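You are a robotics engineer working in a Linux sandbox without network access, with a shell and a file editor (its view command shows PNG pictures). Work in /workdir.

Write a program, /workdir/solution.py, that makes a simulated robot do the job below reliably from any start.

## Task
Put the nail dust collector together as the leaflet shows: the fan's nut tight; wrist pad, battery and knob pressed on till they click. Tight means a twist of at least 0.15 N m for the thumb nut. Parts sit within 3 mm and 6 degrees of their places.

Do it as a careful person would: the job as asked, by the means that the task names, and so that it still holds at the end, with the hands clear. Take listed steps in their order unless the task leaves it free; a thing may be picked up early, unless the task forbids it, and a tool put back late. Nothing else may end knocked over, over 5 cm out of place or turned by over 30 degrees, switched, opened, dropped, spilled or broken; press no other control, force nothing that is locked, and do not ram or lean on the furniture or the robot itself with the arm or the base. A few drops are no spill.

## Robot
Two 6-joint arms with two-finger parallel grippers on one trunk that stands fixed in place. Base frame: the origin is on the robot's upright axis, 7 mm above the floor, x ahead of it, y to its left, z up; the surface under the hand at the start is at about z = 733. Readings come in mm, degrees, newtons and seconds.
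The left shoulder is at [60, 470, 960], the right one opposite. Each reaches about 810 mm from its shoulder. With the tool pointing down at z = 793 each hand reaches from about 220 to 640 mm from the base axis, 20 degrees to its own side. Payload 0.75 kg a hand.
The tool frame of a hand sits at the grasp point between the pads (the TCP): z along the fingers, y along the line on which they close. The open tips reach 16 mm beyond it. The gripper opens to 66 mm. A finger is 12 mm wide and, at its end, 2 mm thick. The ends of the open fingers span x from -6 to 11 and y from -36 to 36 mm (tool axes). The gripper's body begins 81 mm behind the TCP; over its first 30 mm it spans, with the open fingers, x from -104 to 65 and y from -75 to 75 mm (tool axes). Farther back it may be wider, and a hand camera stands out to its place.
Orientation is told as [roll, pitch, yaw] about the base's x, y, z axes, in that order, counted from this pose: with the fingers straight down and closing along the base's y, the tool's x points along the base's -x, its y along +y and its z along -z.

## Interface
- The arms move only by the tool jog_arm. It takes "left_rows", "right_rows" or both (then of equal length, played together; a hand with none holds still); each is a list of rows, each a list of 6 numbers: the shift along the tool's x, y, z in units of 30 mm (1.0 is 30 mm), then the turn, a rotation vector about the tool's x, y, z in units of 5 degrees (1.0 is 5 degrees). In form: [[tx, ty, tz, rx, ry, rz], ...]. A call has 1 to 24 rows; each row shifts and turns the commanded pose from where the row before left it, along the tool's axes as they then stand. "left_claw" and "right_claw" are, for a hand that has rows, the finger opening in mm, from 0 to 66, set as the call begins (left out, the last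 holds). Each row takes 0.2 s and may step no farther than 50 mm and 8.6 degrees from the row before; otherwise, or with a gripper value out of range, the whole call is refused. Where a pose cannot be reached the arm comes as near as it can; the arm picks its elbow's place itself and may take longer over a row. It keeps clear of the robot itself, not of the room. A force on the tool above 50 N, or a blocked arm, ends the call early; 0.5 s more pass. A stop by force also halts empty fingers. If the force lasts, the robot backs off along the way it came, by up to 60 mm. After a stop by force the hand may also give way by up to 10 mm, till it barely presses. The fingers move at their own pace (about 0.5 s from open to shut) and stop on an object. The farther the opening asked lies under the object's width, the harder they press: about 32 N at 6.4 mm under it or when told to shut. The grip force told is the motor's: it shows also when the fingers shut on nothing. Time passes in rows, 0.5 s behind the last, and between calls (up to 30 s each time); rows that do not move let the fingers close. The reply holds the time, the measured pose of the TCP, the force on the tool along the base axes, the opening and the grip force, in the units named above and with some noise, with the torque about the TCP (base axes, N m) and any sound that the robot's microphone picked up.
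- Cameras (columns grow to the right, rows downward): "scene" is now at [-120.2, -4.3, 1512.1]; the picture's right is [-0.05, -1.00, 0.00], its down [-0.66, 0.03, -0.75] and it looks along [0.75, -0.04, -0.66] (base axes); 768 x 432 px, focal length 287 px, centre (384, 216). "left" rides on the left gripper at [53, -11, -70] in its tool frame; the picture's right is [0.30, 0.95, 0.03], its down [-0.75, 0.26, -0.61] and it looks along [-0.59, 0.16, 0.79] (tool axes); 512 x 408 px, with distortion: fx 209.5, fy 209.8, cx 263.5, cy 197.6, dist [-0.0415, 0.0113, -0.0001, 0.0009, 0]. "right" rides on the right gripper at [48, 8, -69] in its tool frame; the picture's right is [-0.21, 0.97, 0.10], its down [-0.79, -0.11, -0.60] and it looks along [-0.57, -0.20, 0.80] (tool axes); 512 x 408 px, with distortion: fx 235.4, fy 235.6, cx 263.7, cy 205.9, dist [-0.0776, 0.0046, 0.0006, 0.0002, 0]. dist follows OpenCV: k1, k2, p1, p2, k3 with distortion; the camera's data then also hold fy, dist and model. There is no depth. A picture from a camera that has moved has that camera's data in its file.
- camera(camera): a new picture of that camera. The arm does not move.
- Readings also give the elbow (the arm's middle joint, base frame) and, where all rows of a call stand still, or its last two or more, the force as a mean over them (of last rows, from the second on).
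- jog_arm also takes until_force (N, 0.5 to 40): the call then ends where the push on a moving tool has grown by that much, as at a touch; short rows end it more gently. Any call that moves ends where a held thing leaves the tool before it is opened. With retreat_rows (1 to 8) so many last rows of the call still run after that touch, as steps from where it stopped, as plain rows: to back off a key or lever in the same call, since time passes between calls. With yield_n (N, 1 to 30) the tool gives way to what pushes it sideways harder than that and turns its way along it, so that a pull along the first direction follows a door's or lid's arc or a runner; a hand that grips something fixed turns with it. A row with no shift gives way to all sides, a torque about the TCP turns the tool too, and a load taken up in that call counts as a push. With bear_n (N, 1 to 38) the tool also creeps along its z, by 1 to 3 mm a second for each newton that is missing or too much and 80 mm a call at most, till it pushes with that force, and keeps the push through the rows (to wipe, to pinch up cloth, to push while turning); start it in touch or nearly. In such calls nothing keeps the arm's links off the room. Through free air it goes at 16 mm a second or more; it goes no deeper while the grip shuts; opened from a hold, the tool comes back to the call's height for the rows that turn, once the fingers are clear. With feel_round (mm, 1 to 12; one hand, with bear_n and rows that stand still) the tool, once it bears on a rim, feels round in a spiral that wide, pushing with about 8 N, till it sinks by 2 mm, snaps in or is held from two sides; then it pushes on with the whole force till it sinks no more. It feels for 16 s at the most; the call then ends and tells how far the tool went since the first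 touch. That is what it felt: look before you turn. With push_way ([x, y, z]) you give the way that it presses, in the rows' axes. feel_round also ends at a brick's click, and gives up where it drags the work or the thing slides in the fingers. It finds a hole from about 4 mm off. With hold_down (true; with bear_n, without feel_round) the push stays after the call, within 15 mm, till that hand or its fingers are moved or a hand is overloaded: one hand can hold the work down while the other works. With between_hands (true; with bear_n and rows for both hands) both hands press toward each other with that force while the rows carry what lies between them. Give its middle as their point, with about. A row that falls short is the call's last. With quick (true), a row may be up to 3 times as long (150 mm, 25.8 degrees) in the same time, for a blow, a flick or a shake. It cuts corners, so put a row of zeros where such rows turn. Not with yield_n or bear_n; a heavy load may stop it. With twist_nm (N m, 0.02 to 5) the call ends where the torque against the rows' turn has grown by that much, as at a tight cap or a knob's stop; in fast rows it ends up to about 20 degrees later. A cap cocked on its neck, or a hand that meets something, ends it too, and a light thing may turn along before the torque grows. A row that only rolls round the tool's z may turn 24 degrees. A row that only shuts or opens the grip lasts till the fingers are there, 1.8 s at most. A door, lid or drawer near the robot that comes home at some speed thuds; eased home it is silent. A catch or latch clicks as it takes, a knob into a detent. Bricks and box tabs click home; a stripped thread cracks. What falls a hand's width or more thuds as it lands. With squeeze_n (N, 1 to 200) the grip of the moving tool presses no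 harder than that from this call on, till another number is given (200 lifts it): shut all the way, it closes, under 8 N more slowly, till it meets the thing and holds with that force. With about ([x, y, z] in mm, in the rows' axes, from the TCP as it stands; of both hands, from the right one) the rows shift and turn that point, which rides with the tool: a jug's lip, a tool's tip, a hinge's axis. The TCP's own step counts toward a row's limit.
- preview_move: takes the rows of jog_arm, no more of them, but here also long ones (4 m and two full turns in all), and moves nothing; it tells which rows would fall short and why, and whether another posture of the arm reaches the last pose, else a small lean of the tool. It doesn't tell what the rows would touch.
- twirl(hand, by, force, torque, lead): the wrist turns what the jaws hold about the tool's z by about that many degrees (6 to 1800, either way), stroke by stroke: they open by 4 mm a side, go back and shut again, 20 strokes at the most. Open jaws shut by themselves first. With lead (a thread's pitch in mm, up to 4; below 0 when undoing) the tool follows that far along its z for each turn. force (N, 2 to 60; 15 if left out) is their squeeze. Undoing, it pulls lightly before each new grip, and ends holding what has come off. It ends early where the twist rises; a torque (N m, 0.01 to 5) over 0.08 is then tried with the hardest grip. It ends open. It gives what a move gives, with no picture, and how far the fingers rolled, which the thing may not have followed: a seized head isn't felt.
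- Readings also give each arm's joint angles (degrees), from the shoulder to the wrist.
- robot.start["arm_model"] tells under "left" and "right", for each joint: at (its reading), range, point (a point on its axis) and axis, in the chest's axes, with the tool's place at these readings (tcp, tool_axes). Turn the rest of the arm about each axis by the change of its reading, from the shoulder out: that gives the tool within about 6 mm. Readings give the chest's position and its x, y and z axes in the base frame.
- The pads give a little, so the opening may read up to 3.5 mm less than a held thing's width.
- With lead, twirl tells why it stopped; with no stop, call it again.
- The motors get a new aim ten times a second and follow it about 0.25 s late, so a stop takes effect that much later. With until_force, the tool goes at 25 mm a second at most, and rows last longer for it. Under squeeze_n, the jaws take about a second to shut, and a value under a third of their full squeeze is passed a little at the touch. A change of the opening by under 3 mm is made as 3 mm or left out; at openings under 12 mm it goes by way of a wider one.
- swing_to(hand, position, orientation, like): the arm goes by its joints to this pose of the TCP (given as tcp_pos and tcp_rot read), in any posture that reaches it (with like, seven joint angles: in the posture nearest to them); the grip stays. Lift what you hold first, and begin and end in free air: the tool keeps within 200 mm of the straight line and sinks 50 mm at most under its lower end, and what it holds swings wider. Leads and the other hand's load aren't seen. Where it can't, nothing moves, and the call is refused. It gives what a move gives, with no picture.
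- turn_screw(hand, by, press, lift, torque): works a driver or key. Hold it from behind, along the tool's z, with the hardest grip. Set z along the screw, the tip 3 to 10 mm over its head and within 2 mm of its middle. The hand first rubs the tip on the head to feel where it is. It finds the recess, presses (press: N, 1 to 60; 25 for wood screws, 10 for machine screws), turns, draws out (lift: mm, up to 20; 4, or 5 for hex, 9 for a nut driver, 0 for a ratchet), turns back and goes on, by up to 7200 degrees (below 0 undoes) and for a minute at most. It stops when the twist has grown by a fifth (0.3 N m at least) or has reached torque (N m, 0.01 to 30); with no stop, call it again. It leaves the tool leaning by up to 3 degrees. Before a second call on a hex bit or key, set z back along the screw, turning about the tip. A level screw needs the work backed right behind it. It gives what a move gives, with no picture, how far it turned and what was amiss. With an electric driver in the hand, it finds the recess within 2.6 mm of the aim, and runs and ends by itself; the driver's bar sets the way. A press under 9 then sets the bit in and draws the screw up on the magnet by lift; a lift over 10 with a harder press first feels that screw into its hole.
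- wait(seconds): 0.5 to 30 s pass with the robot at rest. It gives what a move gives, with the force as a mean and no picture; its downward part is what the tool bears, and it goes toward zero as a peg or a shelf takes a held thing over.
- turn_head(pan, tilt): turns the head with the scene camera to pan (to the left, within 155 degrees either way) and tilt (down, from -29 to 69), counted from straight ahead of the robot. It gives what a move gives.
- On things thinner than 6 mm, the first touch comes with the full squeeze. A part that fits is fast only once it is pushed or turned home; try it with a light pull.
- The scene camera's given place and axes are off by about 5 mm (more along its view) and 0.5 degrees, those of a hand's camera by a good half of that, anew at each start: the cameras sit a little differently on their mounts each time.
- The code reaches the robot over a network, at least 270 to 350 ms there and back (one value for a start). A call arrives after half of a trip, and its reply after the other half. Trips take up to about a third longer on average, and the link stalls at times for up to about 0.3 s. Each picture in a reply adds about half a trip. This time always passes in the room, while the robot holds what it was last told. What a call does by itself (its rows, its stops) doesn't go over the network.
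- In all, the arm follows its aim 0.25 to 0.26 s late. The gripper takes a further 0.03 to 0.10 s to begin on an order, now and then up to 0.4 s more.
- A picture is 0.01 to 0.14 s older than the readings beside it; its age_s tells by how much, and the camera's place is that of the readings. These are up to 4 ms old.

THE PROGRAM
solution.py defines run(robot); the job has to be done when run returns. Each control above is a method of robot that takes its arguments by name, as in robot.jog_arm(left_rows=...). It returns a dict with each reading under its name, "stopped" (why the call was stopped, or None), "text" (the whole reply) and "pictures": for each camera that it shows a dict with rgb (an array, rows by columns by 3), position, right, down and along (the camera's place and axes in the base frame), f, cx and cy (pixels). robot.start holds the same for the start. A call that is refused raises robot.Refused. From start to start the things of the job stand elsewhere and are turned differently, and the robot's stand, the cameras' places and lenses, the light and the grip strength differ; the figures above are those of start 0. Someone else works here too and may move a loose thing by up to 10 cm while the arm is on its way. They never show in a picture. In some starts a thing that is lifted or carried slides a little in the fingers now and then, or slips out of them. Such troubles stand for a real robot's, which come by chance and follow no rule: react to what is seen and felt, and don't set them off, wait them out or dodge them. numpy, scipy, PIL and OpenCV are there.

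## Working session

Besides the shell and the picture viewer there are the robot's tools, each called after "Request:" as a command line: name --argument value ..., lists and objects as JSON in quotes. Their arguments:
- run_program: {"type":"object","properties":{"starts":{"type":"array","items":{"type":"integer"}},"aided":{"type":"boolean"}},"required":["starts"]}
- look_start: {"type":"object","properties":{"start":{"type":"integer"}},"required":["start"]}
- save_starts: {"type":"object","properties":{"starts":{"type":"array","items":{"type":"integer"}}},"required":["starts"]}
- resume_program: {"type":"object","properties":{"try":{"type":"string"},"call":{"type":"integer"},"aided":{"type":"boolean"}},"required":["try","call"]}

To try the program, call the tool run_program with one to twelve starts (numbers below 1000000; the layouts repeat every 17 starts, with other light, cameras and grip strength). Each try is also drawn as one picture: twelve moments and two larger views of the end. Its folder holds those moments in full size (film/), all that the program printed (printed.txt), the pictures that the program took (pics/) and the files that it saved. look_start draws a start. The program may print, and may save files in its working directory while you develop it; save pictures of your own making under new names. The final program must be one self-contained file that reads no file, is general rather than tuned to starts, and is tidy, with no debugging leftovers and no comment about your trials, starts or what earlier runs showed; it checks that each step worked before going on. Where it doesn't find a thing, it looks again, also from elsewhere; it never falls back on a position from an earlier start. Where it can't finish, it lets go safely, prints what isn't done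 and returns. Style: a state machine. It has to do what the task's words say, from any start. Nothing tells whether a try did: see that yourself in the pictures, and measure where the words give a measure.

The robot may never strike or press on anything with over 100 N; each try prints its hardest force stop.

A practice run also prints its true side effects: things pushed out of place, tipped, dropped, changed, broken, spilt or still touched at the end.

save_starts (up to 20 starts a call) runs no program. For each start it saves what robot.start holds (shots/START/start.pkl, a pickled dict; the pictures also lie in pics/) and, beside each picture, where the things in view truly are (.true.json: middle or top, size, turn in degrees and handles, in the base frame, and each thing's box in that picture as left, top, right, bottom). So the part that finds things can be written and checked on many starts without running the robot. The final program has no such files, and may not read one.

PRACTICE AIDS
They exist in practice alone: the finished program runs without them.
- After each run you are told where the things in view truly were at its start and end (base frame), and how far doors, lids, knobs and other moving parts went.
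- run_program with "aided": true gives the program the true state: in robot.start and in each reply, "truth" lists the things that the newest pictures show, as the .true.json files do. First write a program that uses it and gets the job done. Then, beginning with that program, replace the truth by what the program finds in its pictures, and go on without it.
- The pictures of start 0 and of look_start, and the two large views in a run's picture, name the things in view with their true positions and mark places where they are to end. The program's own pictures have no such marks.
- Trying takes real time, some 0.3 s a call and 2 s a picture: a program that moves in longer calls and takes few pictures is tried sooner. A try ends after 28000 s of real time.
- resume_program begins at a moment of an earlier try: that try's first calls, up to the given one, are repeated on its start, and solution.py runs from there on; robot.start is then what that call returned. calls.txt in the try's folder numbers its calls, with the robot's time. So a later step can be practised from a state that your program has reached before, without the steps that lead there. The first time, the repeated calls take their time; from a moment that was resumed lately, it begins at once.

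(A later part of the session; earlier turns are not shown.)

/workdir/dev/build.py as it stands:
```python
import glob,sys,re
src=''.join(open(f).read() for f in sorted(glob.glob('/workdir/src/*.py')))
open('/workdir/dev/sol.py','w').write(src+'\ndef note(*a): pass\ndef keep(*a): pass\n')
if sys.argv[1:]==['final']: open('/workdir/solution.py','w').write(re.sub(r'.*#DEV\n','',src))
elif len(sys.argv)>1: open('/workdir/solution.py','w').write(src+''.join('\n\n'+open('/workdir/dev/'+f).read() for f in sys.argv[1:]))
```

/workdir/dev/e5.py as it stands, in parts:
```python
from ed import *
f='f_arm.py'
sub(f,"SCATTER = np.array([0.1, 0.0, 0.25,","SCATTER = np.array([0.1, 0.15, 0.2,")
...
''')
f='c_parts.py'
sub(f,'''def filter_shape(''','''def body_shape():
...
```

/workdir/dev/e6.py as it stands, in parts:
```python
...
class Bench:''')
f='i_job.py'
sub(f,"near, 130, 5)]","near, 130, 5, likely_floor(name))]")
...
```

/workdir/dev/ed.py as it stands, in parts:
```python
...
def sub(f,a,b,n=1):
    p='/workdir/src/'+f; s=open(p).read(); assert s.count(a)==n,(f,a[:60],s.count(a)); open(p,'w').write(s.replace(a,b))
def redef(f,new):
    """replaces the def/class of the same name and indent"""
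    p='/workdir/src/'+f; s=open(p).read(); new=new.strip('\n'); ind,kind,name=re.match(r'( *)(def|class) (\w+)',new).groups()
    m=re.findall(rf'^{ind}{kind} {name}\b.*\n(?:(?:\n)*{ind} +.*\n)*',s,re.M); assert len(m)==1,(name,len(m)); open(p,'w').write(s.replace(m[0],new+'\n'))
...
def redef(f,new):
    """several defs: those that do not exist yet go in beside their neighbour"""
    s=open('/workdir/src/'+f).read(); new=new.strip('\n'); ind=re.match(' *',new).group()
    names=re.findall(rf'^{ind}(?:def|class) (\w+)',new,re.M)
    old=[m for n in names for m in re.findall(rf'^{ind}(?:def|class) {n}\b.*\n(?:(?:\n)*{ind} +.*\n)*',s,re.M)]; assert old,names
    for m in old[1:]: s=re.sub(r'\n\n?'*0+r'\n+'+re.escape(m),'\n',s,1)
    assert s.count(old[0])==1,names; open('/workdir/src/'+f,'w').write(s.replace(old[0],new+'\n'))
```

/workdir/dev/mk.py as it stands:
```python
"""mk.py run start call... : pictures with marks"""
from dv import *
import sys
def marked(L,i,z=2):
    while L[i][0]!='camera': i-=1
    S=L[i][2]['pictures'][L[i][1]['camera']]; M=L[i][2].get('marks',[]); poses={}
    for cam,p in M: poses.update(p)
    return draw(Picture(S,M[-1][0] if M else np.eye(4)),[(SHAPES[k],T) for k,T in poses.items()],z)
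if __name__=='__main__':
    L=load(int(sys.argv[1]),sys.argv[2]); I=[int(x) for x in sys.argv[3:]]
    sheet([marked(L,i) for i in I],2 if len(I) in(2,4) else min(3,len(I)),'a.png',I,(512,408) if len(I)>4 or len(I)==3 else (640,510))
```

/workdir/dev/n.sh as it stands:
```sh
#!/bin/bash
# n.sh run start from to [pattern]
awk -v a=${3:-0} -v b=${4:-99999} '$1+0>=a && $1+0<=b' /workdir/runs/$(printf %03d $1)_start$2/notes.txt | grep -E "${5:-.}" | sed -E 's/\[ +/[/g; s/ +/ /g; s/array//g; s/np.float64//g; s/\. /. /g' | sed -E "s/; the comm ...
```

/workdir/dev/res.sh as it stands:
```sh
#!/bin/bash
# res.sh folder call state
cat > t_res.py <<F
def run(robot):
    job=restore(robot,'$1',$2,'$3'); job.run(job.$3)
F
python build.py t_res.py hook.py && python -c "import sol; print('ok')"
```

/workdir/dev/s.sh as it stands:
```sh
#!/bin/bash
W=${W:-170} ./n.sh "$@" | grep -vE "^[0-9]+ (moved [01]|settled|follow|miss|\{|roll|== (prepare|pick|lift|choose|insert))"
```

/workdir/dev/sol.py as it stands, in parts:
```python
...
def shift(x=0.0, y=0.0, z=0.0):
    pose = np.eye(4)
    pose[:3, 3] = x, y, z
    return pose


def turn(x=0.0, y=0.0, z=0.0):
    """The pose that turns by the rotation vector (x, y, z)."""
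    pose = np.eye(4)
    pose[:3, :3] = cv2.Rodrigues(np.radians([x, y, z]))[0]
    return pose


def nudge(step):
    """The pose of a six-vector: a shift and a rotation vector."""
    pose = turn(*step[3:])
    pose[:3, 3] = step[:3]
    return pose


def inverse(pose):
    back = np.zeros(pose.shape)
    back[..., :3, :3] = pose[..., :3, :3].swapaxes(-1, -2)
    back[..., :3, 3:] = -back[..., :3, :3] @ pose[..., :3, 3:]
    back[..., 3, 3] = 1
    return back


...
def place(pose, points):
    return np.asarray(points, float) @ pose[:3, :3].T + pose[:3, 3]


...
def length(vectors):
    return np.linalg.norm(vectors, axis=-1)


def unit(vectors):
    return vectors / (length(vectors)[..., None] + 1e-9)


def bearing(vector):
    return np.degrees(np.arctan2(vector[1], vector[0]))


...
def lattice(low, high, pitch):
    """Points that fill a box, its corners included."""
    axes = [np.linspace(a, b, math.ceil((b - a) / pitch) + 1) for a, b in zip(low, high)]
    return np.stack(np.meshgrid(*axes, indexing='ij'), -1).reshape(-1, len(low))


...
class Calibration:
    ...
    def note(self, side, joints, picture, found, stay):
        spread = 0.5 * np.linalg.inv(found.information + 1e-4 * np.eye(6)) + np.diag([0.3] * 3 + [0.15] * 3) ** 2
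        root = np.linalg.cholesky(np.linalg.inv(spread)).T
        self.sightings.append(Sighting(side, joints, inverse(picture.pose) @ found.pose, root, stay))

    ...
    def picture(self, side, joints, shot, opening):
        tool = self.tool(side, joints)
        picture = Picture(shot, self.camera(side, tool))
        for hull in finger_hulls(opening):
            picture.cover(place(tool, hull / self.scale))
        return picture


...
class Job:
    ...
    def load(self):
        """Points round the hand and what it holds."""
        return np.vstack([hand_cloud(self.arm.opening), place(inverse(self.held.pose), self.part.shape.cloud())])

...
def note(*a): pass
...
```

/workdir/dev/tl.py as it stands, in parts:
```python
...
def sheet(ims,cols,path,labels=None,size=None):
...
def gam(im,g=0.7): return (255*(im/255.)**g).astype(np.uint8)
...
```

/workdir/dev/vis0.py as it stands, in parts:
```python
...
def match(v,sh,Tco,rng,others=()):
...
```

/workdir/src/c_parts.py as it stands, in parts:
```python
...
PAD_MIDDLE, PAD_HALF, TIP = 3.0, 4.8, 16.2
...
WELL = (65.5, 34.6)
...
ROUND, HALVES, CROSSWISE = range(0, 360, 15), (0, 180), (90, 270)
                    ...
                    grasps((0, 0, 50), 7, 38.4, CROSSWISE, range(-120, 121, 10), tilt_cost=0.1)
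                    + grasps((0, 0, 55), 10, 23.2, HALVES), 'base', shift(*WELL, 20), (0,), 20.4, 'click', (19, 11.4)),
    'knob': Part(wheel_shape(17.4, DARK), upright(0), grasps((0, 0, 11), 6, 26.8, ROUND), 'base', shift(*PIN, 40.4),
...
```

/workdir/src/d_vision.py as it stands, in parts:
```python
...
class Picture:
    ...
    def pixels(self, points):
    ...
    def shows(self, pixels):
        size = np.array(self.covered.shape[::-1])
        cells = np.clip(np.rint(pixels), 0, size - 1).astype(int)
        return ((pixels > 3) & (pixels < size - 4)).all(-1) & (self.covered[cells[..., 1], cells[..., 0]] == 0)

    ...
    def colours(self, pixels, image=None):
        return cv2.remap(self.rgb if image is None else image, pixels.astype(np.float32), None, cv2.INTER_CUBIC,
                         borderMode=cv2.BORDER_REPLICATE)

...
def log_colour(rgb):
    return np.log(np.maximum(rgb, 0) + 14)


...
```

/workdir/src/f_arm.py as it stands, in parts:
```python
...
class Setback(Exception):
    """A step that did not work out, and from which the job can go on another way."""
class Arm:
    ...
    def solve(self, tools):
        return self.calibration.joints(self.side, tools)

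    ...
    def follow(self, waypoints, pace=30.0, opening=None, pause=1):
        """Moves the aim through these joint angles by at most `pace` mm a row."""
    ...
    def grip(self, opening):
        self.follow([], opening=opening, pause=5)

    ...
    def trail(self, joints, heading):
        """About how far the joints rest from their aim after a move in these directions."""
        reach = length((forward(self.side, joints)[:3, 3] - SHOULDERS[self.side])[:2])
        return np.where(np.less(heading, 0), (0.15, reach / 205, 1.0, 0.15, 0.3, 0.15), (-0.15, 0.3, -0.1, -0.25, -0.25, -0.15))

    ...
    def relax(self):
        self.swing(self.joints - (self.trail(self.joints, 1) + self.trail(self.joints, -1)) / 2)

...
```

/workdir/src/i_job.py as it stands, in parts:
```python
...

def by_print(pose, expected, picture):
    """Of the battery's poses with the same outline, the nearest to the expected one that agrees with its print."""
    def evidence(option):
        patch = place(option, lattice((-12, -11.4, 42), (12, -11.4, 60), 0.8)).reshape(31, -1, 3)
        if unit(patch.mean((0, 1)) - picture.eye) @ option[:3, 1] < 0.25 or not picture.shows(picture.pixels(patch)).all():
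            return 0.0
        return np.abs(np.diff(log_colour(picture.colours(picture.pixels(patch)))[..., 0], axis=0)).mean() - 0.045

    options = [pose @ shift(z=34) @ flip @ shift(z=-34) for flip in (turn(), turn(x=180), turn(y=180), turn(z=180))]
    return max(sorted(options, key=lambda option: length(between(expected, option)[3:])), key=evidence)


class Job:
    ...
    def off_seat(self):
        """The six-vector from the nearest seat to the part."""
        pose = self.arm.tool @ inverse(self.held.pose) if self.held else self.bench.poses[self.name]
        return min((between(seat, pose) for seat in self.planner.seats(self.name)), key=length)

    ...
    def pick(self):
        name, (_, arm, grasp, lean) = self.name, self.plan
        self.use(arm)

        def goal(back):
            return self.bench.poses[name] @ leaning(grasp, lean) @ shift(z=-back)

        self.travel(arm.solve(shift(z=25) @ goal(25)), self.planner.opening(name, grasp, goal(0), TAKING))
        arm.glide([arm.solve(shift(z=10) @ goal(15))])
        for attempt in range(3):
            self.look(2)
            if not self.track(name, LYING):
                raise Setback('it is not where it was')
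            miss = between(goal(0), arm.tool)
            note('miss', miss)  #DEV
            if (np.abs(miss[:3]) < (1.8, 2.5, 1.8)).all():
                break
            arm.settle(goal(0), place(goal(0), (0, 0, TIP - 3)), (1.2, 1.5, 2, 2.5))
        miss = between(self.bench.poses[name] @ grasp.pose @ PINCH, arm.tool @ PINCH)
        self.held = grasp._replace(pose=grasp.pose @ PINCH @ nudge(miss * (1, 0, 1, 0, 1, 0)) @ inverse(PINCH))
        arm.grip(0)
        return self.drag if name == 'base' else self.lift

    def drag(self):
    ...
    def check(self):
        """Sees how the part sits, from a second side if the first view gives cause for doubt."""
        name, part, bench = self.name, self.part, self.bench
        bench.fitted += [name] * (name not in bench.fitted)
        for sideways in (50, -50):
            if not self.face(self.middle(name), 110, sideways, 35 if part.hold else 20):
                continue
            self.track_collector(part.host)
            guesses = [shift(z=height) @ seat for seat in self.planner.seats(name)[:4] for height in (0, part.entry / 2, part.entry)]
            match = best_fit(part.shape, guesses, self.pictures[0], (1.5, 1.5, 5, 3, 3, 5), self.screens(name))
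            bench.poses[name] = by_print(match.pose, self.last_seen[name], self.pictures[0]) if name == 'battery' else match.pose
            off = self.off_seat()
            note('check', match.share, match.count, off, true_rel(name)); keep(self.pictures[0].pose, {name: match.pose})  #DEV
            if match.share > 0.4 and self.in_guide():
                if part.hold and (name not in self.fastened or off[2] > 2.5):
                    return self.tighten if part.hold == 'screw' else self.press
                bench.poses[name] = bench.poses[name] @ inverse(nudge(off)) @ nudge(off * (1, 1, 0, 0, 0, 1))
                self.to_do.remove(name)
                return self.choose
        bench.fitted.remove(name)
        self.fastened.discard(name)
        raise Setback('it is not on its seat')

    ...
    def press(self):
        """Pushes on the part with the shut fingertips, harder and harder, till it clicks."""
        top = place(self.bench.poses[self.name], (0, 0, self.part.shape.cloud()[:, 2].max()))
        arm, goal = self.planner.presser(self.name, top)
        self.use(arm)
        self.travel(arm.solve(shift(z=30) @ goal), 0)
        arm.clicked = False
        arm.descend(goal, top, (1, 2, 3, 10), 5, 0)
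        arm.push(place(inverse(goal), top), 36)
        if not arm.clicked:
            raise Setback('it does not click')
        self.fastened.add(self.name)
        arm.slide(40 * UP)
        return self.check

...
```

```bash
cd /workdir/dev; ./s.sh 30 0 0 125
```

```text
0 == find battery right
2 recognise battery 0.98 124 124 [399.5 422.8 17.5 -89.8 -7.6 7.6] moved 29.80
4 track battery 0.78 0.76 124 all 0.77 124 [1.7 2.7 3. -0.5 -0.2 -7.1]
4 relay inf 11.62 450
4 plan 11.62 left tilt 60.00 lean 0 at [0 -6.5 57.9]
7 track battery 0.94 0.92 100 all 0.90 100 [-1.3 -3.7 -2.5 0.4 -0.1 7.1]
12 track battery 0.70 0.99 100 all 0.98 100 [-4.7 -1.1 -3.1 -2.3 5.6 -3.4]
16 track battery 0.95 0.95 100 all 0.66 200 [-0.6 0.2 0.1 -0.1 1.9 2.6]
19 hold (0, 0) 0.83 0.94 78 [-0.3 0.3 -0.1 2. 0.2 0.2] w 37.80
19 == set_down battery left
19 set down [285. 75. 0 0 0 160.]
22 hold (0, 0) 0.72 0.87 79 [-0.9 0.7 0.2 2.2 1.8 0 ] w 37.80
30 == find battery left
32 recognise battery 0.81 124 124 [285.2 75.6 -1.8 0 0 159.8] moved 4.28
34 track battery 0.86 0.86 124 all 0.74 248 [1.4 -0.9 1.1 -0.4 -0.5 -0.2]
34 plan 2.79 right tilt 0.00 lean -7 at [-3. 0 61.2]
39 track battery 0.89 0.85 124 all 0.86 124 [-0.9 1. -0.5 0.4 0.5 -1.2]
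41 track battery 0.90 0.88 124 all 0.82 248 [0.1 0.1 0.7 0 0 0.1]
44 hold (0, 0) 0.41 0.98 89 [0.7 -0.9 -0.5 -4.7 -1.3 -0.2] w 22.40
44 == align battery right
46 hold kept 0.76 0.76 89 [0 0 -0.1 0 0 -0.1] w 22.40
46 track base 0.67 0.68 224 all 0.67 224 [0.2 -0.6 0 0 0 0 ]
49 hold kept 0.88 0.88 89 [0.1 0 0 0 0 0 ] w 22.40
49 track base 0.83 0.86 120 all 0.67 323 [-0.1 0 -0.2 0 0 0 ]
52 leant [19. -11.4 0 ] [0.1 0.5 0.4 1.1 -0.6 0.1] [-1.5 -2.5 0.6]
53 entered [0.1 -0.7 19.4 10.3 7.1 0.3] [0.5 -3.2 4.5] (T([71.2, 28.8, 73.4]), -179.0, 13)
54 sink [1.9 0.5 11.9 0 -0.1 0.1] [0.7 2.3 0.4] (T([67.9, 35.9, 66.3]), 179.0, 4)
55 hold (0, 0) 0.62 0.85 72 [-1. 0.3 0.8 1. 3.7 -1.1] w 22.00
55 sunk [-1. -0.3 12.5 -1.1 3.5 -1.3] (T([67.9, 35.9, 66.3]), 179.0, 4)
56 sink [-1.3 -0.2 9.3 -0.1 0.4 0.1] [-4. -6.5 5.9] (T([65.7, 35.5, 63.3]), -180.0, 1)
57 sink [-3. -0.1 6.3 -0.3 0.4 0.2] [-3.2 -6.6 5.4] (T([64.4, 34.7, 60.3]), -179.0, 1)
58 hold kept 0.83 0.83 65 [0 0.1 0 0 0 0 ] w 22.00
59 push 6 [1.2 2.5 8.5] [0 -0.5 -0.7] False
60 push 11 [1.3 2.1 12.7] [-0.5 -1.4 -1.6] False
61 push 16 [1. 4.2 22.4] [-1.3 -2.2 -2.6] False
62 push 21 [1.8 4.2 23. ] [-1.5 -2.4 -2.9] False
63 push 26 [2.8 5. 21.4] [-1.8 -2.5 -4.1] False
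64 push 31 [4.7 7.3 27.8] [-2.1 -2.6 -5.6] False
65 in [0.2 1.5 0.2 -0.5 0.5 0 ] (T([66.9, 36.2, 55.3]), -180.0, 4)
67 == check battery right
69 track base 0.74 0.73 178 all 0.72 178 [-0.2 0.2 -0.1 0 0 -0.1]
69 check 0.84 96 [0.3 0.5 0.5 -1.3 0.1 -0.2] (T([66.9, 36.2, 55.3]), -180.0, 3)
69 == press battery right
76 push 6 [0.7 0.1 7.3] [0.1 0 0 ] False
77 push 11 [1.8 2.1 11.5] [0.6 -0.4 -0.6] False
78 push 16 [1.6 3.3 15.4] [0.8 -0.5 -0.9] False
79 push 21 [3.2 4.5 18.7] [0.9 -0.5 -1.1] False
80 push 26 [2.3 5.4 22.9] [0.9 -0.7 -1.9] False
81 push 31 [2.3 3.2 24.2] [1. -0.6 -2.4] True
83 == check battery right
85 track base 0.80 0.80 127 all 0.80 127 [0.7 0.5 -0.1 0 0 -0.4]
85 check 0.88 74 [-1. 0.2 -3.6 0 0 -178.7] (T([65.9, 36.4, 52.3]), -180.0, 3)
87 track base 0.73 0.74 232 all 0.74 232 [-0.3 -0.6 -0.2 0 0 0.3]
87 check 0.86 88 [0.9 2.2 -0.4 0 0 -178.8] (T([65.9, 36.4, 52.3]), -180.0, 3)
87 SETBACK it is not on its seat
87 == recover battery right
92 == find battery right
94 recognise battery 0.58 124 124 [475.5 -77.9 16.6 -89.4 -12.2 12.2] moved 141.55
94 path 15 15 35 -2.61
96 track battery 0.42 0.42 62 all 0.23 65 [-3.1 0.4 -1.5 0 1.8 0 ]
96 path 15 15 35 -2.35
98 recognise battery 0.89 70 124 [299.1 -85.1 3.9 0.1 -0.3 15.2] moved 69.36
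100 track battery 0.10 0.10 60 all 0.40 97 [-0.3 -0.7 0.7 0 0 0.1]
102 recognise battery 0.86 124 124 [299.9 -98.3 19.8 6. 3.9 -165.3] moved 4.19
104 track battery 0.90 0.91 88 all 0.85 184 [2.9 -1.3 0.1 -1.1 -2.9 0.2]
104 == check battery right
106 track base 0.74 0.76 169 all 0.74 168 [-0.5 0 0 0 0 0.1]
106 check 0.86 96 [0.5 0.5 -1. -1.5 0.1 0.1] (T([65.9, 36.4, 52.3]), -180.0, 3)
106 == press battery right
111 push 6 [2.3 3.8 8.6] [0 -0.2 -0.3] False
112 push 11 [2.4 3.5 14.6] [0.9 0.2 -0.7] False
113 push 16 [4. 3.6 19.3] [1.1 0.1 -0.7] False
114 push 21 [2.9 4.7 23.6] [1.4 0.4 -0.8] False
115 push 26 [3.2 5.2 30.3] [1.4 0.6 -0.8] False
116 push 31 [3.3 5.7 36.8] [1.4 1.3 -0.6] False
117 push 36 [5. 8.8 43.7] [1.2 1.9 -0.8] False
118 SETBACK it does not click
118 == recover battery right
123 == check battery right
125 track base 0.76 0.76 171 all 0.75 172 [0.3 0.4 0 0 0 0 ]
125 check 0.80 96 [-0.3 0 -1.4 0 0 0.6] (T([65.7, 35.5, 51.2]), -180.0, 0)
125 == press battery right
```

```bash
cd /workdir/dev; python mk.py 30 0 34 69 85 87 102 125
```

```text
(no output)
```

View /workdir/pics/a.png

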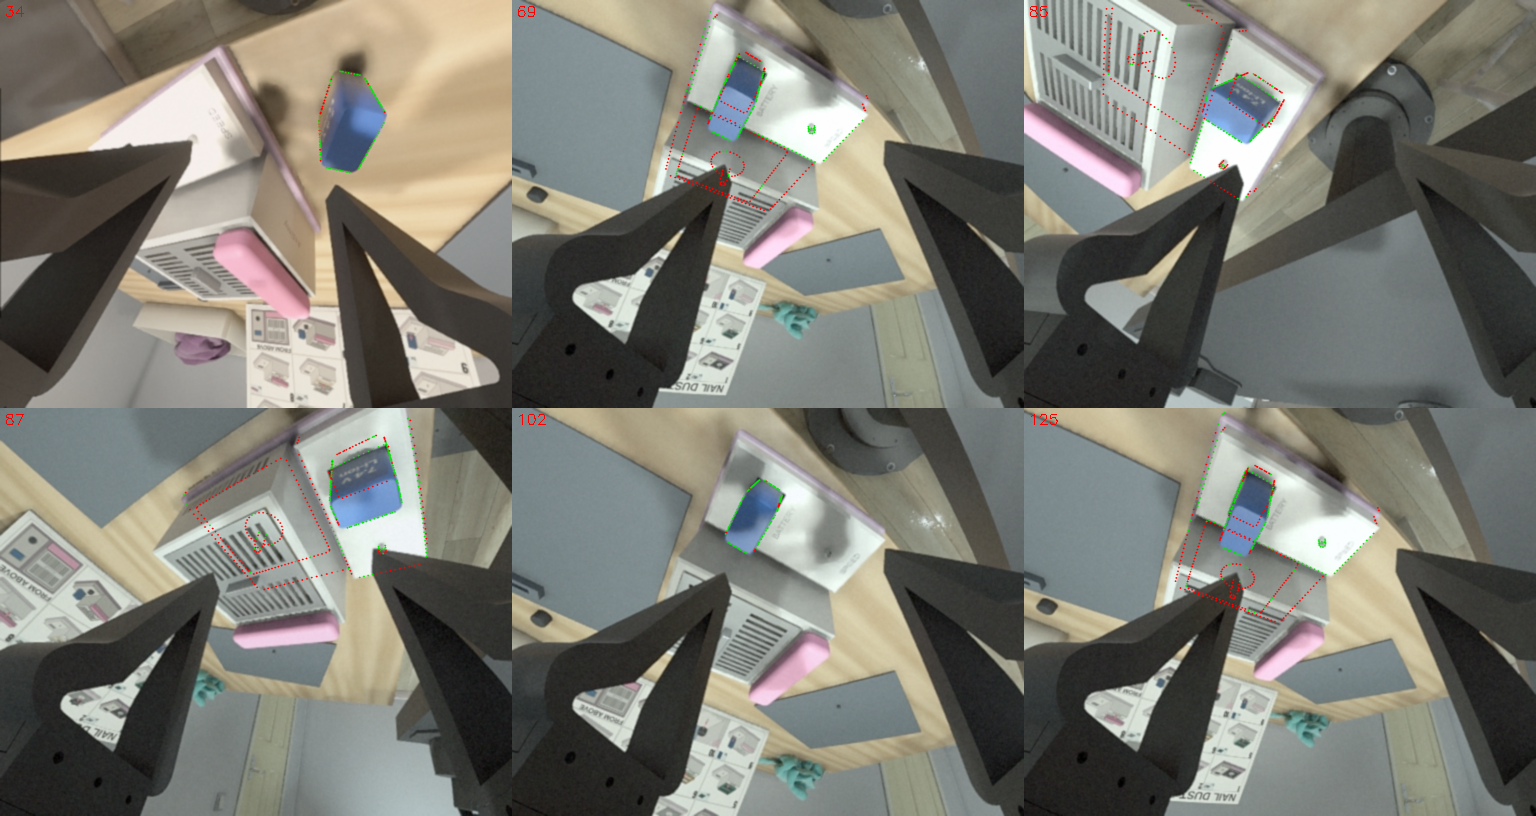

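```bash
cd /workdir/dev; cat > t1.py <<'E'
from dv import *
for r,I in ((29,(42,56,58,61,76)),(30,(22,85))):
  L=load(r,0)
  for i in I:
    M=[m for m in L[i][2].get('marks',[]) if 'battery' in m[1]]; T=M[-1][1]['battery']; t=[t for t in L[i][2]['truth'] if 'battery' in t['name']][0]
    print(r,i,'camera bearing in true battery frame',round((bearing(M[-1][0][:3,3]-T[:3,3])-t['yaw'])%360),t['tilt'])
E
python t1.py
```

```text
29 42 camera bearing in true battery frame 98 3
29 56 camera bearing in true battery frame 277 0
29 58 camera bearing in true battery frame 284 0
29 61 camera bearing in true battery frame 285 0
29 76 camera bearing in true battery frame 291 0
30 22 camera bearing in true battery frame 96 3
30 85 camera bearing in true battery frame 243 3
```

```bash
cd /workdir/dev; cat > p.py <<'E'
from ed import *
sub('c_parts.py',"shift(*WELL, 20), (0,), 20.4, 'click'","shift(*WELL, 17.1), HALVES, 23.3, 'click'")
redef('i_job.py','''
def by_print(pose, expected, picture):
    """The battery's pose, with its top at the end that bears the print, or as expected where neither broad face shows."""
    def evidence(option):
        side = np.sign(place(inverse(option), picture.eye)[1])
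        patch = place(option, lattice((-12, 11.4 * side, 42), (12, 11.4 * side, 60), 0.8)).reshape(31, -1, 3)
        if unit(picture.eye - patch.mean((0, 1))) @ option[:3, 1] * side < 0.25 or not picture.shows(picture.pixels(patch)).all():
            return 0.0
        return np.abs(np.diff(log_colour(picture.colours(picture.pixels(patch)))[..., 0], axis=0)).mean() - 0.045

    return max((pose, pose @ shift(z=68.1) @ turn(y=180)), key=lambda option: (evidence(option), option[:3, 2] @ expected[:3, 2]))
''')
sub('i_job.py',"""            bench.poses[name] = by_print(match.pose, self.last_seen[name], self.pictures[0]) if name == 'battery' else match.pose
""","""            bench.poses[name] = match.pose
""")
sub('i_job.py',"bench.poses[name] = bench.poses[name] @ inverse(nudge(off))","bench.poses[name] = match.pose @ inverse(nudge(off))")
sub('i_job.py',"""        self.fastened.discard(name)
""","")
sub('i_job.py',"""        arm.grip(0)
        return self.drag""","""        arm.grip(0)
        self.fastened.discard(name)
        return self.drag""")
sub('i_job.py',"""        if not arm.clicked:
            raise Setback('it does not click')""","""        if not arm.clicked and self.off_seat()[2] > 1.5:
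            raise Setback('it does not click')""")
redef('f_arm.py','''
    def strain(self, force, point, aside=(0, 0)):
        """Aims so that the tool, moved aside from where it is, pushes straight down with that force at a point in its own frame."""
        motion = self.motion(place(self.tool, point))[:, 2]
        slack = self.trail(self.joints, -motion) * (np.abs(motion) > 0.7)
        self.follow([self.solve(shift(*aside) @ self.tool) - slack - np.degrees(motion * force) / 1000 / self.STIFFNESS], 3)

    def push(self, point, most, depth=np.inf):
        """Pushes down ever harder and against any drift, till there is a click or the point has sunk that deep or slides off."""
        first, tip = self.tool, (0, 0, TIP)
        for force in [*range(6, most + 1, 5)] + [most] * 2 * (most > 0):
            sunk, drift = (place(first, point) - place(self.tool, point))[2], (place(self.tool, tip) - place(first, tip))[:2]
            if self.clicked or sunk > depth or length(drift) > 6:
                break
            self.strain(force, point, -2 * drift)
            note('  push', force, self.force, place(self.tool, tip) - place(first, tip), self.clicked)  #DEV
        self.relax()
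''')
E
python p.py && ./res.sh 029_start0 21 find
```

```text
ok
```

Request:
resume_program --try "029_start0" --call 403 --aided true

```text
start 0: the program ran to its end; ended at 1216 s after 152 calls; force stops 0; side effects: none; picture: runs/031_start0/film.png
truly, at the start (base frame, mm): dust collector base middle [526.0, 29.0, 759.0], turned -168.0 degrees; black fan rotor middle [584.0, 183.0, 748.0], turned -47.0 degrees; white fan duct middle [508.0, 364.0, 777.0], turned 47.0 degrees; teal carbon filter middle [477.0, -335.0, 746.0], turned 8.0 degrees; yellow pleated filter middle [435.0, -205.0, 746.0], turned 104.0 degrees; metal grille middle [615.0, -144.0, 746.0], turned 116.0 degrees; thumb nut middle [403.0, 164.0, 739.0], turned -66.0 degrees; pink wrist pad middle [627.0, -289.0, 756.0], turned -76.0 degrees; blue battery pack middle [389.0, 451.0, 750.0], turned -170.0 degrees; black speed knob middle [690.0, -240.0, 741.0], turned -60.0 degrees; duct board middle [499.0, 330.0, 740.0], turned -103.0 degrees
truly, at the end (base frame, mm): dust collector base middle [346.0, -49.0, 759.0], turned -165.0 degrees; white fan duct middle [383.0, -40.0, 788.0], turned -165.0 degrees; yellow pleated filter middle [385.0, -52.0, 815.0], turned -165.0 degrees; metal grille middle [386.0, -51.0, 831.0], turned -165.0 degrees; pink wrist pad middle [368.0, 15.0, 832.0], turned -165.0 degrees; blue battery pack middle [291.0, -100.0, 785.0], turned -166.0 degrees; black speed knob middle [274.0, -33.0, 782.0], turned -31.0 degrees; duct board middle [499.0, 330.0, 740.0], turned -103.0 degrees; filter board middle [514.0, -249.0, 742.0], turned -76.0 degrees
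```

```bash
cd /workdir/dev; ./s.sh 31 0 0 160 | grep -v "track base\|== " | cut -c1-150 | tail -62
```

```text
29 track battery 0.86 0.86 124 all 0.84 248 [0.4 -0.4 -0.6 -0.4 -0.2 0.9]
29 relay inf 9.51 415
29 plan 9.51 left tilt 0.00 lean 0 at [0 -3. 59.2]
32 track battery 0.90 0.90 124 all 0.87 372 [-0.3 0.6 0.3 0.6 0.5 0.1]
35 track battery 0.76 0.76 124 all 0.77 372 [0.3 0.1 0.3 0.1 -0.3 0.5]
38 hold kept 0.91 0.91 80 [-0.3 0 0.5 0.1 -0.1 -0.2] w 37.40
38 set down [285. 75. 0 0 0 80.]
40 hold kept 1.00 1.00 81 [0 -0.2 0 0.1 -0.1 -0.1] w 37.40
49 recognise battery 0.90 124 124 [284.4 77.4 -0.1 0 0 81.8] moved 4.67
51 track battery 0.79 0.79 124 all 0.78 248 [0.1 0.1 -0.4 0 0 -0.1]
51 plan 1.92 right tilt 10.00 lean 0 at [1.9 0 62.3]
56 track battery 0.91 0.85 124 all 0.85 124 [-0.1 0.2 -0.2 0 0 -1.3]
58 track battery 0.88 0.83 124 all 0.84 248 [0 0 0.1 0 0 0.1]
61 hold (0, 0) 0.64 0.98 85 [1.3 0.5 0.7 1.5 -1.7 0.1] w 22.00
63 hold kept 0.86 0.86 85 [0 0 0 0 0 0.] w 22.00
66 hold (0, 0) 0.59 0.74 84 [-0.5 -0.3 1.3 1. 0.2 0.1] w 21.70
70 leant [-19. 11.4 0 ] [0.8 1.4 1.9 -0.4 0.6 -0.1] [-1.4 -1.1 0.9]
71 entered [-1.4 0.7 22.4 -10.1 -6.7 -0.2] [0.7 -1.5 0.2] (T([70.2, 29. , 71.3]), 0.0, 14)
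72 sink [-1.1 2. 16.6 0.3 -0.1 0 ] [-0.2 4. 2. ] (T([66.4, 34.2, 66.3]), -1.0, 2)
73 hold (0, 0) 0.64 0.88 69 [0.5 0.1 -1.3 -1. 0.1 0.5] w 21.70
73 sunk [-0.3 0.6 15.5 -0.8 -0.2 0.3] (T([66.4, 34.2, 66.3]), -1.0, 2)
74 sink [0 0.8 11.2 0 -0.3 0 ] [-1.1 -0.3 6. ] (T([66.6, 35.2, 62.3]), -1.0, 2)
75 sink [0.1 0.7 9. 0.3 -0.3 0 ] [-1.2 -2.2 10.1] (T([66.6, 35.2, 59.3]), -1.0, 2)
76 hold kept 0.87 0.87 61 [-0.2 -0.1 0.3 -0.1 0 0 ] w 21.70
77 push 6 [1. 2.1 7.1] [0.1 -0.2 -0.2] False
78 push 11 [2. 2.9 10.3] [0.5 -0.4 -1.1] False
79 push 16 [3.1 5.3 14. ] [0.5 -0.5 -1.5] False
80 push 21 [3.3 5.4 21.1] [0.2 -0.8 -2.3] False
81 push 26 [6.3 8.3 16.4] [0.1 -1. -5.2] False
82 push 31 [5. 6.6 21.2] [0.3 -0.9 -7.2] True
83 in [-0.3 0.5 1.5 0.6 -0.5 0.1] (T([66.6, 35.2, 52.3]), -1.0, 2)
87 check 0.89 94 [0.5 0.3 0.8 0 0 -3. ] (T([66.6, 35.2, 52.3]), -1.0, 2)
91 recognise knob 0.93 58 58 [697.5 -237.9 1.6 -0.1 0.1 0 ] moved 9.14
93 track knob 0.93 0.91 58 all 0.92 116 [0.1 0.2 -0.2 0.1 -0.1 0 ]
93 relay inf 12.57 234
93 plan 12.57 right tilt 40.00 lean 0 at [-4.1 -1.1 22.4]
96 track knob 0.88 0.83 48 all 0.82 164 [0.2 -0.1 -0.4 0 0 0 ]
101 track knob 0.76 0.78 46 all 0.68 152 [0.4 -0.2 -0.3 -0.3 -0.3 -0.2]
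104 hold (0, 0) 0.63 0.78 27 [-0.4 -0.2 1.6 -0.2 0.6 0.3] w 25.50
104 set down [585. -450 0 0 0 40.]
106 hold (0, 0) 0.74 0.93 27 [-0.4 -0.1 1.3 0.6 -1.6 -0.8] w 25.50
115 recognise knob 0.88 60 60 [587.9 -447.5 2.8 0.1 0.1 40.2] moved 9.02
117 track knob 0.88 0.90 59 all 0.72 119 [0.2 -0.6 0.4 -0.1 -0.1 0 ]
117 plan 1.72 right tilt 10.00 lean 0 at [1. -0.6 22.3]
120 track knob 0.86 0.86 59 all 0.70 178 [-0.1 0 -1.3 0 0 0 ]
122 track knob 0.71 0.73 56 all 0.63 174 [0.2 -0.2 -0.3 0 0 0 ]
125 hold (0, 0) 0.74 0.83 30 [-0.3 0 1.9 0.1 0.5 0 ] w 25.50
128 hold (0, 0) 0.83 1.00 28 [0.4 0 -0.1 0.3 -1.7 -0.1] w 25.50
131 hold kept 0.93 0.93 28 [0 0 0 0 0 0.] w 25.50
137 down [-0.1 0.4 9.1 -0.2 0.3 0.4] [-1.5 -0.7 4.5] (T([64.8, -34. , 57.3]), 134.0, 1)
138 feel [-1.6 -2.6 7.7] stopped in row 4 (right hand): it sank and bears again, or is held from two sides
139 entered [0 0 1.9 -0.3 0.3 0.3] [-1.5 -2.3 6.4] (T([65.7, -34.3, 50.2]), 134.0, 2)
140 sink [0 0 1.9 0.1 -0.1 -0.2] [-0.1 -0.1 8.6] (T([65.7, -34.3, 50.2]), 133.0, 1)
141 hold kept 0.96 0.96 28 [0 0 0.1 0 0 0 ] w 25.50
141 sunk [0 0.1 2. 0.1 -0.1 -0.2] (T([65.7, -34.3, 50.2]), 133.0, 1)
142 push 6 [2.1 3.9 15. ] [0.1 -0.1 0 ] False
143 push 11 [0.6 3.2 16.1] [0.3 -0.3 0.1] False
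144 push 16 [1. 1.5 19.6] [0.4 -0.5 0 ] False
145 push 21 [2.8 3.9 17.6] [0.4 -0.6 -0.9] True
146 in [-0.1 -0.1 0.5 -0.1 -0.5 0.4] (T([65.7, -34.3, 49.2]), 134.0, 0)
150 check 0.91 58 [0.5 -0.2 1.2 0 0 0 ] (T([65.7, -34.3, 49.2]), 134.0, 0)
152 cpu 24.08
```

```bash
cd /workdir/dev; cat > t1.py <<'E'
from dv import *
L=load(31,0); ims=[]
for i in (122,150):
    ims.append(gam(L[i][2]['pictures'][L[i][1]['camera']]['rgb'],.6))
sheet(ims,2,'a.png',[122,150],(640,510))
E
python t1.py; python build.py hook.py; ls ../runs/031_start0/film | tail -3
```

```text
09_1196s.png
10_1216s.png
11_1216s.png
```

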